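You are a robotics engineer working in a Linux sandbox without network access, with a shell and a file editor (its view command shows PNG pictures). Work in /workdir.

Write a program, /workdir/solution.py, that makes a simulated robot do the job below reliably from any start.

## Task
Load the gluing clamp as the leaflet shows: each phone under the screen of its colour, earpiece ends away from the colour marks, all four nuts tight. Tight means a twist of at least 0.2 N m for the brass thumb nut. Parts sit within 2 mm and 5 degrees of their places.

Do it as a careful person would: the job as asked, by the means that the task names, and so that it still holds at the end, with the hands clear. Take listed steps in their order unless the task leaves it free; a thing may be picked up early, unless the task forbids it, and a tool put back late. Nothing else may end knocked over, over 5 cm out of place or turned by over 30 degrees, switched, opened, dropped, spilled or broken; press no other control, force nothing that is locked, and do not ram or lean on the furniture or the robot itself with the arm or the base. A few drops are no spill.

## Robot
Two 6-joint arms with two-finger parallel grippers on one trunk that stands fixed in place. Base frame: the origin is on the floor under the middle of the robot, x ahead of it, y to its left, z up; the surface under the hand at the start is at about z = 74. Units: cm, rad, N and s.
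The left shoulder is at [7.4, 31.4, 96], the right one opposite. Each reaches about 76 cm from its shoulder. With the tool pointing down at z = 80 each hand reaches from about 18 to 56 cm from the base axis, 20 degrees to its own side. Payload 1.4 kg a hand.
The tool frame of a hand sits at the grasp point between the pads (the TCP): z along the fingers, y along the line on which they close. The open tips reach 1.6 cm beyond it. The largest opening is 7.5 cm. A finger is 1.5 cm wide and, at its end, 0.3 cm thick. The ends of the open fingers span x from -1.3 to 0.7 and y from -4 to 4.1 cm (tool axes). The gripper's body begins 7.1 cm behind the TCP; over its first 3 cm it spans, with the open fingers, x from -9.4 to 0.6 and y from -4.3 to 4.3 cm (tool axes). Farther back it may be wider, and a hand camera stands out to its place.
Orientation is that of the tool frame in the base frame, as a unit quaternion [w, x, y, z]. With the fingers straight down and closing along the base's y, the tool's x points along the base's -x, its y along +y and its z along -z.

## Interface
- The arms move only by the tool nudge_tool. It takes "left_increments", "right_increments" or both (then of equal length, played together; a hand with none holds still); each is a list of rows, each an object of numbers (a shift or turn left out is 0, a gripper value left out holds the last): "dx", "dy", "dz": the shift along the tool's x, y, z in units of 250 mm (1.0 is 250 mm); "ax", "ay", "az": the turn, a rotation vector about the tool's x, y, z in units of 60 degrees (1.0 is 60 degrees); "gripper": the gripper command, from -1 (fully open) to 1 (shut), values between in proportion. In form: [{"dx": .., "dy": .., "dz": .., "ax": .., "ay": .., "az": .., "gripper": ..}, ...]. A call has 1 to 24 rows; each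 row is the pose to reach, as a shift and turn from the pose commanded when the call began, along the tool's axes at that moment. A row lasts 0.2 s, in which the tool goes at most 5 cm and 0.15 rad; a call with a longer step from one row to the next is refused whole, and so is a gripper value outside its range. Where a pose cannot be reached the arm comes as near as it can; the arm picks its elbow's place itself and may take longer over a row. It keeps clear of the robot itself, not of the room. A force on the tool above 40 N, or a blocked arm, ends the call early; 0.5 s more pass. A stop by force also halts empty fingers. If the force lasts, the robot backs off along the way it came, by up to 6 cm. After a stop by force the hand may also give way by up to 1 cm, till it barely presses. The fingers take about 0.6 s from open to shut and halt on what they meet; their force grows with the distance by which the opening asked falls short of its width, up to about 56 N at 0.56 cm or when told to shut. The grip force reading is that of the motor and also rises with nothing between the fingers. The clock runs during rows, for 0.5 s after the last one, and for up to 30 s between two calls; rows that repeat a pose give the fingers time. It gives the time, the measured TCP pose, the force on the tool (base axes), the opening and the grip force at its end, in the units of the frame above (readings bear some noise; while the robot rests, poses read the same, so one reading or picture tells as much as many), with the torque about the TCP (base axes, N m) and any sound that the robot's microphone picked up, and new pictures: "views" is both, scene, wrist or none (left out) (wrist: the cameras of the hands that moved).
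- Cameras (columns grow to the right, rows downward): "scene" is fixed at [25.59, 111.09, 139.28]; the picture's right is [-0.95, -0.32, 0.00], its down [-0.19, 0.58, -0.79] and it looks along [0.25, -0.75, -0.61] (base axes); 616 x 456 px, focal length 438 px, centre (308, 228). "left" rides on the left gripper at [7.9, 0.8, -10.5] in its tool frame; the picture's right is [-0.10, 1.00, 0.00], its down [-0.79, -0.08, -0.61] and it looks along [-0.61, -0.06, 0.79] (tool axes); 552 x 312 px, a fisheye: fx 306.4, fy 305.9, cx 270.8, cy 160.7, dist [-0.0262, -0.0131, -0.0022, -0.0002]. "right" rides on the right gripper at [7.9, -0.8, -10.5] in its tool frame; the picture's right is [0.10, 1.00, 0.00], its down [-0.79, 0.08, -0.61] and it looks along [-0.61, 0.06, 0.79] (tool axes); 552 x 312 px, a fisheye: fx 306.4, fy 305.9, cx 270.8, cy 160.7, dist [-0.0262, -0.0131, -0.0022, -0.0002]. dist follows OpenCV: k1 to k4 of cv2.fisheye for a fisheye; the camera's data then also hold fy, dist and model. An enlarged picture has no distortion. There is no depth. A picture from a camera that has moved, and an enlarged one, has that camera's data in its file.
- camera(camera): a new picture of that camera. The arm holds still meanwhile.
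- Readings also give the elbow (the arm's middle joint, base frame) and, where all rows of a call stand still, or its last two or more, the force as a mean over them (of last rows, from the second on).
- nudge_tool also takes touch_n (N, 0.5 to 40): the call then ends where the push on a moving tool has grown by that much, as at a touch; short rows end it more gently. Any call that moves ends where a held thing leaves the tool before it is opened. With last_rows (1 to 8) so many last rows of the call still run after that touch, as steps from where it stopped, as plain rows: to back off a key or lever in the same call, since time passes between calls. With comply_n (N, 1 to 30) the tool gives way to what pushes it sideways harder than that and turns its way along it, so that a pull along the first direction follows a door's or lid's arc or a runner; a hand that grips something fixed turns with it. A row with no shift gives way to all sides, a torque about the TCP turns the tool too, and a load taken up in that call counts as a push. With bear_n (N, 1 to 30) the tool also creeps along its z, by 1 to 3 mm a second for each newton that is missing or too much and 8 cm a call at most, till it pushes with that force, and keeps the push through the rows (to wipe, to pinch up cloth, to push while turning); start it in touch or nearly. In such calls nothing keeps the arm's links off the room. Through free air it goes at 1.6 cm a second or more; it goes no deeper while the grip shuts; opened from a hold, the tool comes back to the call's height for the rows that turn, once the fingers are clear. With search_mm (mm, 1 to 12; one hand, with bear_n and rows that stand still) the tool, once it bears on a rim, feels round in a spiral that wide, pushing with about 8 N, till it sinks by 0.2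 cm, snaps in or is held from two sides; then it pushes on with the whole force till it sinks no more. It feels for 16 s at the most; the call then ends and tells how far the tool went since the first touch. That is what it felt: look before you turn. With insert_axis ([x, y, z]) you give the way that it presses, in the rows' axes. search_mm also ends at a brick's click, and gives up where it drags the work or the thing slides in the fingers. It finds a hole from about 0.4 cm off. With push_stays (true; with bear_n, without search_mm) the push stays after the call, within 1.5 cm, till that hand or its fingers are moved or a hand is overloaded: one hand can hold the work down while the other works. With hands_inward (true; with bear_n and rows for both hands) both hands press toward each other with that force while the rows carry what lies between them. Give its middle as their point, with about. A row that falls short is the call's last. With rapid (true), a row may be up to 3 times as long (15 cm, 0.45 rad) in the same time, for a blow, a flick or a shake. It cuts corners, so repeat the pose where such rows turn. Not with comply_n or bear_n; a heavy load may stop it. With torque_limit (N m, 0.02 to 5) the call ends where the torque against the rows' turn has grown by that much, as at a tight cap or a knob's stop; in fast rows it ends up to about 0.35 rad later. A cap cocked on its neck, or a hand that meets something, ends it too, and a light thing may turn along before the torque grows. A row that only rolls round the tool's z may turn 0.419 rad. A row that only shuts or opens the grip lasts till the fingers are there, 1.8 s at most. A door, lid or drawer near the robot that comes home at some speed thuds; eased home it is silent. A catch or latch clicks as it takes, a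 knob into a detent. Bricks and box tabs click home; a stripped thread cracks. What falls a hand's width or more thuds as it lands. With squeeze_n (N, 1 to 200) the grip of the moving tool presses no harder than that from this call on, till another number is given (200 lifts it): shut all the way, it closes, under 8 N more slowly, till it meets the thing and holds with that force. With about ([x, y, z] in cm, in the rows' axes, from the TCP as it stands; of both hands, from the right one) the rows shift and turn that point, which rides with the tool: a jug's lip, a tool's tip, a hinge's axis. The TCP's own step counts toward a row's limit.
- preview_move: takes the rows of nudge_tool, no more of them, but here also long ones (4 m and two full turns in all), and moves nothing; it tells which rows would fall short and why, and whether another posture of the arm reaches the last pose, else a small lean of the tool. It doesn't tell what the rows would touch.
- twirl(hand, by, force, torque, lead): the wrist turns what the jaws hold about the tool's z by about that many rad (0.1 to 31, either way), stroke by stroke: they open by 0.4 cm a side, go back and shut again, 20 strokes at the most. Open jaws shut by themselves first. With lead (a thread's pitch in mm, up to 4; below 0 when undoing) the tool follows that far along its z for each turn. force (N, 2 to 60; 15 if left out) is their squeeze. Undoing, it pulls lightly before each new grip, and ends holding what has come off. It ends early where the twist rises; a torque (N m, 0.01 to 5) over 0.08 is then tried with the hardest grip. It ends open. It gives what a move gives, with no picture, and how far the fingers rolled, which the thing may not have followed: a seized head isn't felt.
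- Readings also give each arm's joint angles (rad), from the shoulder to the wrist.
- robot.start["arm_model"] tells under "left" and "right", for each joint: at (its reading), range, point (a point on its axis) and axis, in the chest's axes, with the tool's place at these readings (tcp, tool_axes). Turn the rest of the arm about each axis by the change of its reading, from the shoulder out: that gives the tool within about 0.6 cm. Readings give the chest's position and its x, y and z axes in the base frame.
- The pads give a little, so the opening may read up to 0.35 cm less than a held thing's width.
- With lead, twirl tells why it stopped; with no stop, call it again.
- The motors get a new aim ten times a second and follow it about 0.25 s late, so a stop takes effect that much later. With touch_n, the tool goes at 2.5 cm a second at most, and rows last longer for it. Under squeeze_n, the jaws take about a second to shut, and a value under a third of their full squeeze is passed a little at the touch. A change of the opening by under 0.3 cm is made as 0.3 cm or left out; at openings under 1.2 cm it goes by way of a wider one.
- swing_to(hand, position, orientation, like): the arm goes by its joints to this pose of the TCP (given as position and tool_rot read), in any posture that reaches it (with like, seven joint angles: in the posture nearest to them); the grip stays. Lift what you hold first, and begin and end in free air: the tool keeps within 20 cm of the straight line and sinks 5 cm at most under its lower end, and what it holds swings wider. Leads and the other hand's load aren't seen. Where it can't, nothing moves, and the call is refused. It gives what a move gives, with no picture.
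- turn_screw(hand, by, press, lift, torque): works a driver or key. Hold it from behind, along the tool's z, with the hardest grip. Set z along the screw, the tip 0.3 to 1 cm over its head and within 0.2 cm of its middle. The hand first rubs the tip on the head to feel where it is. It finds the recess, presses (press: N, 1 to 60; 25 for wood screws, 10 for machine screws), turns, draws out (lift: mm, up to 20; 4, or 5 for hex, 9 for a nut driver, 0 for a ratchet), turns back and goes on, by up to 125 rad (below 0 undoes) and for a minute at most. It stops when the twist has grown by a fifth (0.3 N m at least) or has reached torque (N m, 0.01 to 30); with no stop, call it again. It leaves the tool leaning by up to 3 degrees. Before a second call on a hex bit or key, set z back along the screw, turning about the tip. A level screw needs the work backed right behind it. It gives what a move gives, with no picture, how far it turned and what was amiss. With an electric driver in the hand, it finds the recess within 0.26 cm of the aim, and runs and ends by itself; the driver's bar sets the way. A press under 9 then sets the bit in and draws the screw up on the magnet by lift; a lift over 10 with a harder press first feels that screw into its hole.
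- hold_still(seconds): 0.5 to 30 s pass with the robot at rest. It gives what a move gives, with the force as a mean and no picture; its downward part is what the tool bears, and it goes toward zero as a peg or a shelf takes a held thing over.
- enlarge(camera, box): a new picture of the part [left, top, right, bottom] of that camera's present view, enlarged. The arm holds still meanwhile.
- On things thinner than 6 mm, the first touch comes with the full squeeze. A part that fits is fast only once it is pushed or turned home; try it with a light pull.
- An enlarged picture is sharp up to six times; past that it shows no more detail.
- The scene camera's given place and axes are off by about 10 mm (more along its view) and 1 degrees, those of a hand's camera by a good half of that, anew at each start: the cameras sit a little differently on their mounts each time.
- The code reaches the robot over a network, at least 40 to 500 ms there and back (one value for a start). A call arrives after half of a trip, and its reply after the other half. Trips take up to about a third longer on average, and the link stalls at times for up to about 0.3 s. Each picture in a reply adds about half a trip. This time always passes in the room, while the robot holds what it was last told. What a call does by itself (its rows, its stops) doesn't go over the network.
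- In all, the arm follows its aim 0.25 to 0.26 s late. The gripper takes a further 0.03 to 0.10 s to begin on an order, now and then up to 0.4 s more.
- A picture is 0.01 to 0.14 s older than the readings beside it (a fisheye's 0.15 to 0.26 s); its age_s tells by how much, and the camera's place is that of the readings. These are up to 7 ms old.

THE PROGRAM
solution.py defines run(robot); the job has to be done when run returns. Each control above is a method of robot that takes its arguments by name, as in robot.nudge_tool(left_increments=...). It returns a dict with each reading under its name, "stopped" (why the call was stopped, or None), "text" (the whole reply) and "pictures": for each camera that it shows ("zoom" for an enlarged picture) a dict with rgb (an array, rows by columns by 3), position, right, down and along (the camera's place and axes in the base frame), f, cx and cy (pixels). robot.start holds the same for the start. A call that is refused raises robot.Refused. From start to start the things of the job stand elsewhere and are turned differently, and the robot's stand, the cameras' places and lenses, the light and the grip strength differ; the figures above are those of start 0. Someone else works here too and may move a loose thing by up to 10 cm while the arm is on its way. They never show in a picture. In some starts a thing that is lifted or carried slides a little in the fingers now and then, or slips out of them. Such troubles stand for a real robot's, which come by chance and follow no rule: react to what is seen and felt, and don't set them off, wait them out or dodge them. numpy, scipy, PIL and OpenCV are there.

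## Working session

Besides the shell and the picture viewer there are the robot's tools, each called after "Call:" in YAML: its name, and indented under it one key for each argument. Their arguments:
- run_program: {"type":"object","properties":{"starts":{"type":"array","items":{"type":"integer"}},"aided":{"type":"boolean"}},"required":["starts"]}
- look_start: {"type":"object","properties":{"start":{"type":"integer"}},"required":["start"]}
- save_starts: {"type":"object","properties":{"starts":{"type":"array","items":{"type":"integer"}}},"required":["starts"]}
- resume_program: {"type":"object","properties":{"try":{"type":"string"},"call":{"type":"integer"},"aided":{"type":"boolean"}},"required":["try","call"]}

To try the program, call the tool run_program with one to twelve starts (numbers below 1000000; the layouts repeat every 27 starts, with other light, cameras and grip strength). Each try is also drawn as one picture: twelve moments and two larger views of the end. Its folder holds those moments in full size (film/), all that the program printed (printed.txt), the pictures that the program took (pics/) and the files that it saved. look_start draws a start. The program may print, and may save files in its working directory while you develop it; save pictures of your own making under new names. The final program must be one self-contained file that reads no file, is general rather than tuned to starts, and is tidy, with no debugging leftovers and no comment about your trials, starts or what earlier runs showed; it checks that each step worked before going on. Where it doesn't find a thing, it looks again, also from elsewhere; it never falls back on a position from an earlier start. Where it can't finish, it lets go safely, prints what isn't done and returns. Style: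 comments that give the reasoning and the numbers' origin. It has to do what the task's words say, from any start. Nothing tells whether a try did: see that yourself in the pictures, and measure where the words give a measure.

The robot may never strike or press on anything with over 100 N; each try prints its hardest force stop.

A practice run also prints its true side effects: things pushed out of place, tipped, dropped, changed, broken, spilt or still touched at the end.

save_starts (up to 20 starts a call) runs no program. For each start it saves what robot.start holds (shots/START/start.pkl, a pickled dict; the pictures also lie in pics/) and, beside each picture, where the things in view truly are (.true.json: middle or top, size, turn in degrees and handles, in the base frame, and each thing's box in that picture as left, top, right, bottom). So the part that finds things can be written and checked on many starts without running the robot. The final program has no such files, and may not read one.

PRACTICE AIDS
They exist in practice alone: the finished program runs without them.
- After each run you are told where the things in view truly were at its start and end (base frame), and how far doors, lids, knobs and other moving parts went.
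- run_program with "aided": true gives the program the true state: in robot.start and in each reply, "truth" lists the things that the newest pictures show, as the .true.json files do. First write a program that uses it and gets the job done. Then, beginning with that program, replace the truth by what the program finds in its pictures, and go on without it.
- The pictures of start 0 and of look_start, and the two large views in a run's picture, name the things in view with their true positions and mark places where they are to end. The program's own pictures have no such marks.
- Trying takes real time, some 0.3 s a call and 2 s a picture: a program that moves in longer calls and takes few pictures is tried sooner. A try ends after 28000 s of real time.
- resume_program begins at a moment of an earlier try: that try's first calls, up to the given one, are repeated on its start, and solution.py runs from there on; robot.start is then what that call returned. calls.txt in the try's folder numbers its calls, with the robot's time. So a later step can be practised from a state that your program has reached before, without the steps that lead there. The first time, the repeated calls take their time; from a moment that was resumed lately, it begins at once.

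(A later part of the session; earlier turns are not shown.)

```bash
cd /workdir && wc -l src/* && cat src/20_shapes* src/50_arm*
```

```text
   151 src/10_geom.py
   219 src/20_shapes.py
   248 src/30_vision.py
    60 src/40_kin.py
   319 src/50_arm.py
   331 src/60_bench.py
   378 src/70_hands.py
    84 src/80_nuts.py
   244 src/90_job.py
  2034 total


# ---------------------------------------------------------------- the parts

class Shape:
    """What a thing looks like. Its origin is the middle of its top face, u runs along it, w up."""

    def __init__(self, name, half, thick, period=2 * np.pi):
        self.name, self.half, self.thick, self.period = name, np.array(half), thick, period
        self.kind = name.split()[-1]
        # Height of the top face over the table as laid out: the mat is 0.4 thick, a screen's stand 0.85.
        self.top = thick + (1.25 if self.kind == 'screen' else 0.4)
        self.solids, self.lines, self.patches = [], [], []
        a, b = half
        skin = circle(a, 16) if period == 0 else np.vstack([frame(a - 0.1, b - 0.1, 0.2, 0.5), grid(-a, a, -b, b, 1.0)])
        self.skin = np.c_[skin, np.zeros(len(skin))]

    def solid(self, vertices, tint=None, room=np.inf):
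        """`room` is how far an edge is from the next one that it could be taken for."""
        self.solids.append(Solid(vertices, tint, room))

    def line(self, a, b, outward, tint, room=np.inf):
        """A printed edge, with more of the tint on its inner side."""
        self.lines.append((np.array(a, float), np.array(b, float), np.array(outward, float), tint, room))

    def rectangle(self, u0, u1, v0, v1, tint, room=np.inf, trim=0.1, w=0.02):
        for u, out in ((u0, -1), (u1, 1)):
            self.line((u, v0 + trim, w), (u, v1 - trim, w), (out, 0, 0), tint, room)
        for v, out in ((v0, -1), (v1, 1)):
            self.line((u0 + trim, v, w), (u1 - trim, v, w), (0, out, 0), tint, room)

    def ring(self, centre, radius, tint, room=np.inf, w=0.0):
        for d in circle(1, 12):
            middle, side = np.r_[centre + radius * d, w], 0.24 * radius * np.array([-d[1], d[0], 0])
            self.line(middle - side, middle + side, (*d, 0), tint, room)

    def patch(self, colour, weight, points):
        """Points that show the colour class, or with a weight below 0 do not."""
        self.patches.append((colour, weight, np.c_[points, np.zeros(len(points))]))

    def edge_points(self, eye, step, blur):
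        """Points along the edges that the eye sees, with direction, outward direction and tint."""
        edges = [(*line[:4], -1) for line in self.lines if line[4] > blur]
        for i, solid in enumerate(self.solids):
            if solid.tint and solid.room > blur:
                edges += [(*edge, solid.tint, i) for edge in zip(*solid.outline(eye))]
        if self.kind in ('pad', 'platen', 'nut') and blur < 0.2:
            edges += [(*edge, 'any', 0) for edge in zip(*self.solids[0].creases(eye))]
        a, b, out, tint, owner = map(np.array, zip(*edges))
        count = np.floor(norm(b - a) / step + 0.7).astype(int)
        e = np.repeat(np.arange(len(a)), count)
        t = (np.arange(len(e)) - np.repeat(np.cumsum(count) - count, count) + 0.5) / count[e]
        points, keep = a[e] + t[:, None] * (b - a)[e], np.ones(len(e), bool)
        # An outline in front of another solid of the same thing has no contrast, so it goes too.
        far = np.where(owner[e] < 0, 0.985, 9.0)
        for i, solid in enumerate(self.solids):
            keep &= ~solid.hides(eye, points, 0.02, far) | (owner[e] == i)
        e = e[keep]
        return points[keep], unit(b - a)[e], out[e], tint[e]


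# All sizes below are in cm and were measured in enlarged pictures of the parts.
COLOURS = ('white', 'gold', 'blue')
PHONE_HALF = {'white': (5.8, 2.8), 'gold': (6.2, 2.95), 'blue': (6.6, 3.1)}
NEST_V = {'white': 8.4, 'gold': 0.0, 'blue': -8.4}
STUD_U, STUD_V, STUD_TOP = 3.6, 13.3, 5.1
FACE = 0.35  # tool x of the fingers' side that faces the camera; the tip ends 1.3 behind it
RIM_TINT = {'white': 'light', 'gold': 'gold', 'blue': 'blue'}


def own_colour(shape, colour, points, weight):
    for other, cast in (('gold', 'warm'), ('blue', 'cool')):
        shape.patch(cast, weight if other == colour else -0.6 * weight, points)


def make_phone(colour):
    """u points to the earpiece end, which has the large board with the white chip."""
    a, b = PHONE_HALF[colour]
    shape = Shape(colour + ' phone', (a, b), 0.62)
    shape.solid(prism(rounded(a, b), -0.62, 0), RIM_TINT[colour], 0.25)
    lip = [(0, 0), (0.15, 0), (0.08, 0.22), (0, 0.22)]
    for su, sv in CORNERS:
        shape.solid([(su * (a - d), sv * (b - s), z) for d, z in lip for s in (0, 1.73)], RIM_TINT[colour], 0.12)
        shape.solid([(su * (a - s), sv * (b - d), z) for d, z in lip for s in (0, 1.73)], RIM_TINT[colour], 0.12)
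    # The print scales with the phone: battery, flex strip, large board, small board and chip.
    battery, strip, large, small, chip = np.array([
        (-0.694, 0.387, -0.370, 0.773), (-0.755, 0.425, -0.701, -0.479), (0.464, 0.869, -0.775, 0.774),
        (-0.888, -0.760, -0.739, 0.738), (0.539, 0.795, 0.087, 0.669)]) * (a, a, b, b)
    for box, tint in ((battery, 'dark'), (strip, 'gold'), (large, 'dark'), (small, 'dark'), (chip, 'light')):
        shape.rectangle(*box, tint)
    for inset, tint in ((0.242, 'dark'), (0.436, 'light')):
        shape.rectangle(inset - a, a - inset, inset - b, b - inset, tint, 0.19, 0.2)
    shape.patch('black', 1.0, grid(*battery, 0.3))
    shape.patch('black', -0.4, grid(*chip, 0.3))
    shape.patch('black', -0.3, grid(*strip, 0.3))
    shape.patch('black', -0.3, frame(a + 0.2, b + 0.2, 0.5, 0.3))
    shape.patch('gold', 1.0, grid(*strip, 0.3))
    shape.patch('gold', -1.0, grid(*battery, 0.3))
    own_colour(shape, colour, frame(a - 0.2, b - 0.2, 0.16, 0.3), 0.8)
    return shape


def make_screen(colour):
    """u points to the earpiece slot; the other end has the round button."""
    a, b = np.array(PHONE_HALF[colour]) - 0.2
    shape = Shape(colour + ' screen', (a, b), 0.3)
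    shape.solid(prism(rounded(a, b), -0.3, 0), 'any', 0.27)
    display = (-0.7445 * a, 0.778 * a, -0.899 * b, 0.899 * b)
    # The display lacks the bezel's colour; mere darkness would also fit the blue bezel's outer edge.
    shape.rectangle(*display, {'white': 'dark', 'gold': 'blue', 'blue': 'gold'}[colour])
    shape.rectangle(0.873 * a, 0.899 * a, -0.24 * b, 0.24 * b, 'dark', 0.3, 0.03)
    shape.ring((-0.879 * a, 0), 0.165 * b, 'any', 0.3, 0.02)
    bezel = np.vstack([grid(s * 0.8 * a, s * 0.98 * a, -0.95 * b, 0.95 * b, 0.3) for s in (-1, 1)])
    shape.patch('black', 1.0, grid(*display, 0.3))
    shape.patch('black', -0.7, bezel)
    shape.patch('black', -0.3, frame(a, b, 0.5, 0.3))
    own_colour(shape, colour, bezel, 0.7)
    shape.patch('mat', -0.5, bezel)
    return shape


def make_slab(name, a, b, thick, corner, colour, tint):
    shape = Shape(name, (a, b), thick, np.pi)
    shape.solid(prism(rounded(a, b, corner), -thick, 0), tint)
    shape.patch(colour, 0.5, grid(-a, a, -b, b, 0.3))
    shape.patch(colour, 0.5, frame(a - 0.8, b - 0.8, 0.6, 0.3))
    shape.patch(colour, -1.0, frame(a + 0.3, b + 0.3, 0.7, 0.3))
    return shape


def make_pad(width=5.2):
    """In a grip the foam narrows, along its whole length, to the fingers' opening."""
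    return make_slab('pad', 5.6, width / 2, 0.8, 0.4, 'orange', 'orange')


def make_bar():
    """It is 2.2 wide, but its rounded edges make it look 0.03 narrower."""
    shape = make_slab('bar', 14.5, 1.085, 1.0, 0.25, 'red', 'red')
    for end in (-1, 1):
        shape.ring((end * STUD_V, 0), 0.475, 'any', 0.4)
        shape.line((end * 14.5, -0.8, 0.02), (end * 14.5, 0.8, 0.02), (end, 0, 0), 'any')
        shape.patch('red', -0.3, grid(end * 14.9, end * 15.9, -1.1, 1.1, 0.3))
        shape.patch('red', 0.3, grid(end * 11.5, end * 14.3, -0.9, 0.9, 0.3))
    return shape


def make_nut():
    shape = Shape('nut', (1.3, 1.3), 1.4, 0)
    shape.solid(prism(circle(1.3), -0.9, 0), 'any')
    shape.solid(prism(circle(0.8), -1.4, -0.9))
    shape.ring((0, 0), 0.42, 'any', 0.4)
    shape.patch('brass', 1.0, np.vstack([circle(r) for r in (0.65, 0.9, 1.15)]))
    shape.patch('brass', -1.0, np.vstack([circle(r) for r in (2.0, 2.3)]))
    return shape


def make_bed():
    """u points away from the colour marks."""
    shape = Shape('bed', (8.25, 14.5), 1.4)
    shape.rectangle(-8.25, 8.25, -14.5, 14.5, 'steel', 0.6, 0.8, 0)
    stop = [(0, 0), (0.5, 0), (0.5, 0.4), (0.15, 0.4), (0, 0.25)]
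    stops, around = [], []
    for colour, v in NEST_V.items():
        a, b = np.array(PHONE_HALF[colour]) + 0.04
        for su, sv in CORNERS:
            shape.solid([(su * (a + d), v + sv * (b + s), z) for d, z in stop for s in (-1.3, 0.5)], 'dark')
            shape.solid([(su * (a + s), v + sv * (b + d), z) for d, z in stop for s in (-1.3, 0)], 'dark')
            stops += [(su * (a + 0.25), v + sv * (b - s)) for s in (-0.25, 0.2, 0.6, 1.0)]
            stops += [(su * (a - s), v + sv * (b + 0.25)) for s in (0.2, 0.6, 1.0)]
            around += [(su * (a + 0.3), v + sv * (b - 2.0)), (su * (a - 2.1), v + sv * (b + 0.7))]
        shape.rectangle(-8.1, -7.5, v - 1.4, v + 1.4, RIM_TINT[colour], trim=0.05, w=0)
        if colour != 'white':
            shape.patch(colour, 0.3, grid(-8.0, -7.6, v - 1.2, v + 1.2, 0.3))
            shape.patch(colour, -0.3, grid(7.6, 8.0, v - 1.2, v + 1.2, 0.3))
    for su, sv in CORNERS:
        centre = (su * STUD_U, sv * STUD_V)
        shape.solid(prism(circle(0.4, 24, centre), 0, STUD_TOP - 0.24)
                    + [(*p, STUD_TOP) for p in circle(0.23, 24, centre)], 'any')
        shape.skin = np.vstack([shape.skin] + [(*p, w) for p in circle(0.4, 8, centre) for w in (1, 2, 3, 4, STUD_TOP)])
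    shape.skin = np.vstack([shape.skin, np.c_[stops, np.full(len(stops), 0.4)]])
    shape.patch('dim', 1.0, stops)
    shape.patch('dim', -1.0, around)
    shape.patch('mat', -0.4, frame(7.0, 12.8, 1.0, 0.5))
    shape.patch('mat', 0.4, grid(-10.5, -9.0, -14, 14, 0.5))
    return shape


def make_fingers(opening):
    """Both fingers in the tool frame: bodies that hide and collide, and the outline of the tips."""
    shape = Shape('fingers', (0, 0), 0)
    for side in (-1, 1):
        def at(x, y, z):
            return np.array((FACE + x, side * (opening / 2 + y), z))
        near, outer, far = at(0, 0, 1.6), at(0, 0.283, 1.6), at(-1.29, -0.02, 1.45)
        for a, b, out in ((near, outer, (0, 0, 1)), (near, far, (0, -side, 0)),
                          (far, at(-3.9, 0.11, -1.5), (0, -side, 0)), (outer, at(0, 0.6, -0.2), (0, side, 0))):
            shape.line(a + 0.08 * (b - a), b - 0.08 * (b - a), out, 'dark')
    return shape


@lru_cache(64)
def finger_bodies(opening):
    tip = [(0, 0, 1.6), (0, 0.3, 1.6), (-1.3, 0, 1.5), (-1.3, 0.3, 1.5)]
    neck = [(0, 0, -0.5), (0, 0.7, -0.5), (-3.1, 0, -0.5), (-3.1, 0.5, -0.5)]
    root = [(0, 0, -7), (0, 3.3, -7), (-8.7, 0, -7), (-8.7, 1.5, -7)]
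    bodies = [Solid([(FACE + x, side * (opening / 2 + y), z) for x, y, z in part])
              for side in (-1, 1) for part in (tip + neck, neck + root)]
    return bodies + [Solid(prism([(x, y) for x in (0.6, -9.4) for y in (-4.6, 4.6)], -12, -6.3))]


# The camera is a cube of 2.3 cm on a strut; 0.4 cm is added for its mount's play.
CAMERA_BODY = Solid([(x, y, z) for x, z in ((8.9, -9.3), (10.8, -11.7), (8.4, -13.6), (0, -13.6), (0, -11.5))
                     for y in (-2.4, 2.4)])
PHONE = {colour: make_phone(colour) for colour in COLOURS}
SCREEN = {colour: make_screen(colour) for colour in COLOURS}
PLATEN = make_slab('platen', 5.7, 2.75, 0.8, 0.27, 'black', 'black')
PAD, BAR, NUT, BED = make_pad(), make_bar(), make_nut(), make_bed()
STAND = prism(grid(-4, 4, -1.8, 1.8, 0.6), -0.3, -0.7)  # points of a screen's stand, in the screen's frame
COUNT = {**dict.fromkeys([*PHONE.values(), *SCREEN.values()], 1), PAD: 3, PLATEN: 3, BAR: 2, NUT: 4}


class Trouble(Exception):
    """A step did not work out."""


def tool_axes(yaw, tilt=0.0, lean=0.0):
    """Fingers down, the camera looking along `yaw`; `tilt` swings the tips that way, `lean` to its left."""
    return turn(z=yaw) @ turn(y=-tilt) @ turn(x=lean) @ turn(y=np.pi)


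class Arm:
    """Commands an arm in joint space, since its friction and its errors are those of the joints."""

    # Measured friction, in degrees of command: a joint rests within BAND of BIAS, trails by that much
    # as it slides, and begins to move under a pulse of one row of KICK. All are corrected in use.
    BIAS = np.array([0, -0.2, -0.5, 0, 0, 0]) * DEG
    BAND = np.array([0.4, 1.55, 1.1, 0.7, 0.7, 0.8]) * DEG
    KICK = np.array([1.2, 3.2, 1.6, 1.2, 1.25, 1.3]) * DEG
    # The joints' turns in a hop: they raise the tool by 2.5 cm, and cancel each other sideways.
    HOP = np.array([1.2, -2.0, -2.0, 2.6, 2.6, 2.4]) * DEG
    SHOULDER = np.eye(6)[1]

    def __init__(self, robot, side):
        self.robot, self.side, self.chain = robot, side, Chain(robot.start, side)
        self.bias, self.band, self.kick = self.BIAS, self.BAND, np.array([self.KICK] * 2)
        self.errors, self.aim, self.mat = np.zeros(15), None, None
        self.take(robot.start)
        # The mount as the robot takes it to be, and as measured against the fingers.
        self.mount = self.given_mount = inv(self.T) @ camera_pose(robot.start['pictures'][side])

    def take(self, reply):
        """The readings of the angles are good to 0.0006 rad; those of the position, to 0.01 cm, refine them."""
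        self.reply, self.opening = reply, reply[self.side + '_opening']
        q, (w, x, y, z) = self.chain.angles(reply[self.side + '_joint angles']), reply[self.side + '_tool_rot']
        read = pose(reply[self.side + '_position'], Rotation.from_quat((x, y, z, w)).as_matrix())
        weights = np.repeat((0.0006 / 0.01, 1), 3)
        J, miss = self.chain.jacobian(q) * weights[:, None], gap(self.chain.forward(q), read) * weights
        self.q = q + np.linalg.solve(J.T @ J + np.eye(6), J.T @ miss)

    # The readings' errors: an offset at each joint, sag at the three pitch joints that grows with
    # the hand's distance from them, and a small turn and shift of the hand.
    def bend(self, q, errors):
        out = self.chain.pivots(q).imag
        return errors[:6] + np.r_[0, errors[6:9] * (out[3] - out[:3]) / 30, 0, 0]

    def true(self, q, errors=None):
        errors = self.errors if errors is None else errors
        return self.chain.forward(q + self.bend(q, errors)) @ pose(errors[12:], rot(errors[9:12]))

    def solve(self, T):
        q = self.chain.inverse(T @ inv(pose(self.errors[12:], rot(self.errors[9:12]))))
        return q - self.bend(q - self.errors[:6], self.errors)

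    @property
    def T(self):
        return self.true(self.q)

    def slack(self, q):
        """How far the joints are from their ends, less room to command past the friction, in rad.

        The elbow keeps a bend of 0.3 rad, which costs only 0.6 cm of reach.
        """
        straight = -np.angle(self.chain.links[1] / self.chain.links[0])
        return min((q - self.chain.low).min() - 0.04, (self.chain.high - q).min() - 0.04, q[2] - straight - 0.3)

    def headroom(self, T):
        """How far the camera is from where the robot's body stops it or blocks its view: column and beam."""
        x, y, z = apply(T, self.given_mount[:3, 3])
        return min(norm((x, y) - self.chain.base[:2]) - 11, max(x - 20, z - 91, (x - 20 + z - 87) / 1.4))

    def reaches(self, T):
        return self.slack(self.solve(T)) > 0 and self.headroom(T) > 0

    def within_reach(self, T):
        """The pose, shifted toward the arm's base or away from it as far as it has to be."""
        inward = unit((self.chain.base - T[:3, 3]) * (1, 1, 0))
        shifted = (shift(*d * inward) @ T for d in sorted(np.arange(-10, 30, 0.5), key=abs))
        return next(filter(self.reaches, shifted), T)

    def polar(self, azimuth, radius, z, yaw=0, tilt=0):
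        """A pose about the arm's base; angles are in degrees, toward the robot's middle."""
        inward = -np.sign(self.chain.base[1]) * DEG
        return (pose(self.chain.base) @ turn(z=inward * azimuth) @ shift(radius, 0, z)
                @ tool_axes(inward * yaw, tilt * DEG))

    def bearing(self, point):
        x, y = (point - self.chain.base)[:2]
        return np.arctan2(y, x)

    def view(self, point, distance, yaw, tilt=0.0):
        """A pose that shows the point in the free part of the picture, 0.2 rad above the fingertips."""
        return pose(point) @ tool_axes(yaw, tilt) @ pose(-apply(self.mount, distance * unit(np.array([0, -0.2, 1]))))

    def sync(self):
        """Rows count from the commanded pose, which is unknown after a stop; this sets it anew."""
        T = self.chain.forward(self.q)
        self.aim, (x, y, z, w) = self.q, Rotation.from_matrix(T[:3, :3]).as_quat()
        with suppress(self.robot.Refused):
            self.take(self.robot.swing_to(hand=self.side, position=T[:3, 3].tolist(), orientation=[w, x, y, z]))

    def row(self, aim):
        step = inv(self.chain.forward(self.aim)) @ self.chain.forward(aim)
        values = np.r_[step[:3, 3] / 25, rotvec(step[:3, :3]) / (60 * DEG)].tolist()
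        return dict(zip(('dx', 'dy', 'dz', 'ax', 'ay', 'az'), values))

    def play(self, aims, opening=None, **options):
        """One row for each set of joint angles, or more where a step would be too long."""
        if self.aim is None:
            self.sync()
        steps = [self.aim]
        for aim in np.clip(aims, self.chain.low + 0.005, self.chain.high - 0.005):
            d = gap(self.chain.forward(steps[-1]), self.chain.forward(aim))
            steps += list(np.linspace(steps[-1], aim, int(max(norm(d[:3]) / 4.5, norm(d[3:]) / 0.14)) + 2)[1:])
        jaws = {} if opening is None else {'gripper': float(np.clip(1 - opening / 3.75, -1, 1))}
        for first in range(1, len(steps), 24):
            part = steps[first:first + 24]
            rows = [{**self.row(aim), **jaws} for aim in part]
            self.take(self.robot.nudge_tool(**{self.side + '_increments': rows}, **options))
            fault = self.reply['stopped'] or [text for key, text in self.reply.items() if 'out of reach' in key]
            self.aim = None if fault else part[-1]
            if fault:
                raise Trouble(f'the {self.side} arm stopped: {fault}')

    def path(self, a, b, speed):
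        """Rows from a to b: the TCP goes straight, eased at both ends, and turns as the joints would."""
        A, B = self.true(a), self.true(b)
        swing = np.abs(b - a)
        n = int(1.5 * max(norm(B[:3, 3] - A[:3, 3]) / speed, norm(swing[[0, 4, 5]]) / 0.14,
                          abs((b - a)[1:4].sum()) / 0.14)) + 2
        rows = []
        for t in (1 - np.cos(np.pi * np.arange(1, n) / n)) / 2:
            T = self.true(a + t * (b - a))
            q = self.solve(pose(A[:3, 3] + t * (B - A)[:3, 3], T[:3, :3]))
            rows.append(q if self.slack(q) > -0.1 else a + t * (b - a))
        return rows + [b]

    def friction(self, q):
        """The shoulder's grows with its load, and so with the reach; BAND holds at 42 cm."""
        radius = norm((self.chain.forward(q)[:3, 3] - self.chain.base)[:2])
        return self.band * (1, max(radius, 30) / 42, 1, 1, 1, 1)

    def learn(self, miss, sense, gain):
        """Corrects by what turns in these senses fell short. Loads change often, the friction hardly."""
        miss = gain * np.abs(sense) * miss.clip(-0.8 * DEG, 0.8 * DEG)
        self.bias = np.clip(self.bias + miss, self.BIAS - DEG, self.BIAS + DEG)
        self.band = np.clip(self.band + 0.25 * sense * miss, 0.6 * self.BAND, 1.6 * self.BAND)

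    @property
    def rest(self):
        """The command under which no joint creeps, and the arm neither presses nor springs when a load goes."""
        return self.q + self.bias

    def lead(self, rows):
        """Adds the friction to each joint in the sense in which it last turned; also gives the last senses."""
        aims, mark, sense = [], self.q, np.zeros(6)
        for q in rows:
            turned = np.abs(q - mark) > 0.1 * DEG
            sense, mark = np.where(turned, np.sign(q - mark), sense), np.where(turned, q, mark)
            aims.append(q + self.bias + sense * self.friction(q))
        return aims, sense

    def joints_for(self, goal):
        q = self.solve(goal)
        if self.slack(q) < -0.12:
            raise Trouble(f'the {self.side} arm does not reach {goal[:3, 3].round(1)}')
        return q

    def rows_through(self, goals, speed):
        rows = [self.q]
        for goal in goals:
            rows += self.path(rows[-1], self.joints_for(goal), speed)
        return rows[1:]

    def follow(self, rows, **options):
        """Runs through the joint angles and comes to rest."""
        track = np.array([self.q, *rows])
        aims, sense = self.lead(rows)
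        self.play(aims + aims[-1:] * 2, **options)
        # Only a joint that ends on a long turn in one sense shows how it trails.
        self.learn(track[-1] - self.q, sense * (sense * (track[-1] - track[-4:][0]) > 2 * DEG), 0.25)

    def go(self, *goals, speed=4.0, **options):
        """Moves through the poses at up to `speed` cm a row."""
        rows = self.rows_through(goals, speed)
        try:
            self.follow(rows, **options)
        except Trouble:
            # A row on the way that fell short of the robot's own body does no harm if the goal is reached.
            if self.reply['stopped']:
                raise
            self.follow(self.rows_through(goals[-1:], speed), **options)
        note('go', self.side, rows[-1], 'miss', (self.q - rows[-1]) / DEG, gap(goals[-1], self.T)[:3])  # dev

    def hop(self, q):
        """Rises, first by the shoulder alone so as to drag nothing, and comes down onto the joint angles.

        Every joint ends on a turn in a known sense, which repeats to about 0.07 cm.
        """
        away, friction = np.sign(self.HOP), self.friction(q)
        self.play([self.rest - self.SHOULDER * (friction + 2 * DEG)] * 2
                  + [q + self.bias - away * friction + share * (self.HOP + 2 * away * friction)
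                     for share in (1, 1, 1, 0.83, 0.67, 0.5, 0.33, 0.17, 0, 0, 0)])
        self.learn(q - self.q, -away, 0.5)
        note('hop', (self.q - q) / DEG, gap(self.true(q), self.T)[:3], self.bias / DEG, self.band / DEG)  # dev

    def pulse(self, turns):
        """Turns joints by less than their friction: a pulse moves one by about half its excess."""
        before, sense = self.q, np.sign(turns)
        which = (sense > 0).astype(int), range(6)
        self.play([self.rest + sense * self.kick[which] + turns / 0.55, self.rest, self.rest])
        short = sense * (turns - (self.q - before))
        stuck = sense * (self.q - before) < 0.04 * DEG
        self.kick[which] += np.where(stuck & (sense != 0), 0.12 * DEG, np.clip(0.6 * short, -0.15 * DEG, 0.1 * DEG))
        self.kick = self.kick.clip(0.6 * self.KICK, 1.5 * self.KICK)
        note('pulse', turns / DEG, (self.q - before) / DEG)  # dev

    def turns_to(self, held, goal):
        """Turns of the shoulder and the wrist that give a frame on the tool the goal's place and heading."""
        T, joints, turns = self.T @ held, [1, 3, 4, 5], np.zeros(6)
        J = np.array([gap(T, self.true(self.q + d) @ held) for d in 1e-4 * np.eye(6)[joints]]).T / 1e-4
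        turns[joints] = np.linalg.solve(J[[0, 1, 2, 5]], gap(T, goal)[[0, 1, 2, 5]])
        return turns

    def line_up(self, held, goal, height, within):
        """Sets the arm so that the shoulder alone will lower a frame on the tool onto the goal.

        Hops bring it near, and pulses of the wrist `within` so many cm. Tells whether it had to move.
        """
        over, hops, moves = self.joints_for(goal @ inv(held)) - self.shoulder_turn(height), 0, 0
        while moves < 8:
            turns = self.turns_to(held, goal)
            askew = norm(gap(goal, self.true(self.q + turns) @ held)[3:]) > 0.025 or abs(turns[3:]).max() > 2 * DEG
            # The levers, in cm, by which the wrist's joints move the ends of a part.
            turns *= np.abs(turns) * (0, 0, 0, 30, 24, 12) > within
            if hops < 3 and (askew or not -0.45 < (self.T @ held - goal)[2, 3] - height < 0.7):
                hops += 1
                self.hop(over)
            elif turns.any():
                self.pulse(turns.clip(-3 * DEG, 3 * DEG))
            else:
                break
            moves += 1
        return moves > 0

    def shoulder_turn(self, depth):
        return self.SHOULDER * 0.01 * depth / (self.T - self.true(self.q + 0.01 * self.SHOULDER))[2, 3]

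    def lower(self, depth):
        """Sinks by the shoulder alone, a little past the depth: the soft arm then presses with 1 to 3 N."""
        # From rest, the shoulder needs 0.8 degrees more than its friction to set off.
        push = self.SHOULDER * (np.maximum(self.shoulder_turn(depth) + 0.3 * DEG, 0.9 * DEG) + self.friction(self.q))
        before = self.T  # dev
        self.play(self.rest + np.outer((0.5, 0.7, 0.85, 1, 1, 1), push))
        note('lower', depth, push[1] / DEG, gap(before, self.T), self.reply[self.side + '_ft_force'])  # dev

    def lower_further(self, depth):
        """While its command still leads, the shoulder follows in steps as small as 0.3 degrees."""
        self.play([self.aim + self.shoulder_turn(depth)] * 2)

    def wiggle(self, size):
        """Works the tool that many cm to and fro in a star, under the standing push, so that a hole finds its stud.

        The swivel and the wrist's pitch do it, on levers of about 48 and 22 cm: they have little friction.
        """
        middle, joints, aims = self.aim, np.eye(6)[[0, 3]], []
        for way, share in (((1, 0), 1), ((0, 1), 1), ((1, 1), 0.8), ((1, -1), 0.8), ((1, 1), 0.2)):
            swing = way * (self.band[[0, 3]] + share * size / np.array([48, 22])) @ joints
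            aims += [middle + swing] * 2 + [middle - swing] * 2
        before = self.T  # dev
        self.play(aims + [middle] * 2)
        note('wiggle', size, gap(before, self.T) * [1, 1, 1, 57, 57, 57])  # dev

    def drag(self, way):
        """Pulls a heavy thing along. The arm is soft, so each joint is commanded ahead by all that it has lagged."""
        start, lead, length = self.T, np.zeros(6), norm(way)
        for _ in range(30):
            done = (self.T - start)[:3, 3] @ unit(way)
            if done > length - 0.25 or np.abs(lead).max() > 0.45:
                break
            q = self.solve(shift(*unit(way) * min(done + 0.8, length)) @ start)
            self.play([q + self.bias + lead] * 3)
            lead += 0.9 * (q - self.q)
            note('drag', done, lead / DEG, gap(start, self.T) * [1, 1, 1, 57, 57, 57], self.reply[self.side + '_ft_force'])  # dev
        self.play([self.rest + share * lead for share in (0.6, 0.3, 0, 0)])

    def relax(self):
        self.play([self.rest])

    def grip(self, opening, squeeze=200):
        self.play([self.rest if self.aim is None else self.aim], opening, squeeze_n=squeeze)

    def look(self, box=None):
        if box is None:
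            reply, name = self.robot.camera(camera=self.side), self.side
        else:
            reply, name = self.robot.enlarge(camera=self.side, box=[int(v) for v in box]), 'zoom'
        picture = Picture(reply['pictures'][name])
        picture.arm, picture.q, picture.opening = self, self.q, self.opening
        picture.n = LOG and LOG.n  # dev
        return self.locate(picture)

    def settle_in(self, pictures):
        """Takes the white balance from the mat, and the camera's place from the fingers in its view."""
        self.mat, fingers = mat_colour(pictures), make_fingers(self.opening)
        for picture in pictures:
            picture.T, picture.hand = self.given_mount, []
        found = max((fit(pictures, fingers, shift(x, y), 0.4, (0.5, 0.5, 0.008, 0.008))
                     for x, y in grid(-0.9, 0.9, -0.9, 0.9, 0.45)), key=lambda s: s.share)
        note('fingers', self.side, found.share, gap(np.eye(4), found.T))  # dev
        if found.share > 0.5:
            self.mount = inv(found.T) @ self.given_mount

    def locate(self, picture):
        """Gives a picture its camera's pose by the errors as now known."""
        T = self.true(picture.q)
        picture.T, picture.mat = T @ self.mount, self.mat
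        picture.hand = [(body, T) for body in finger_bodies(picture.opening)]
        return picture
```

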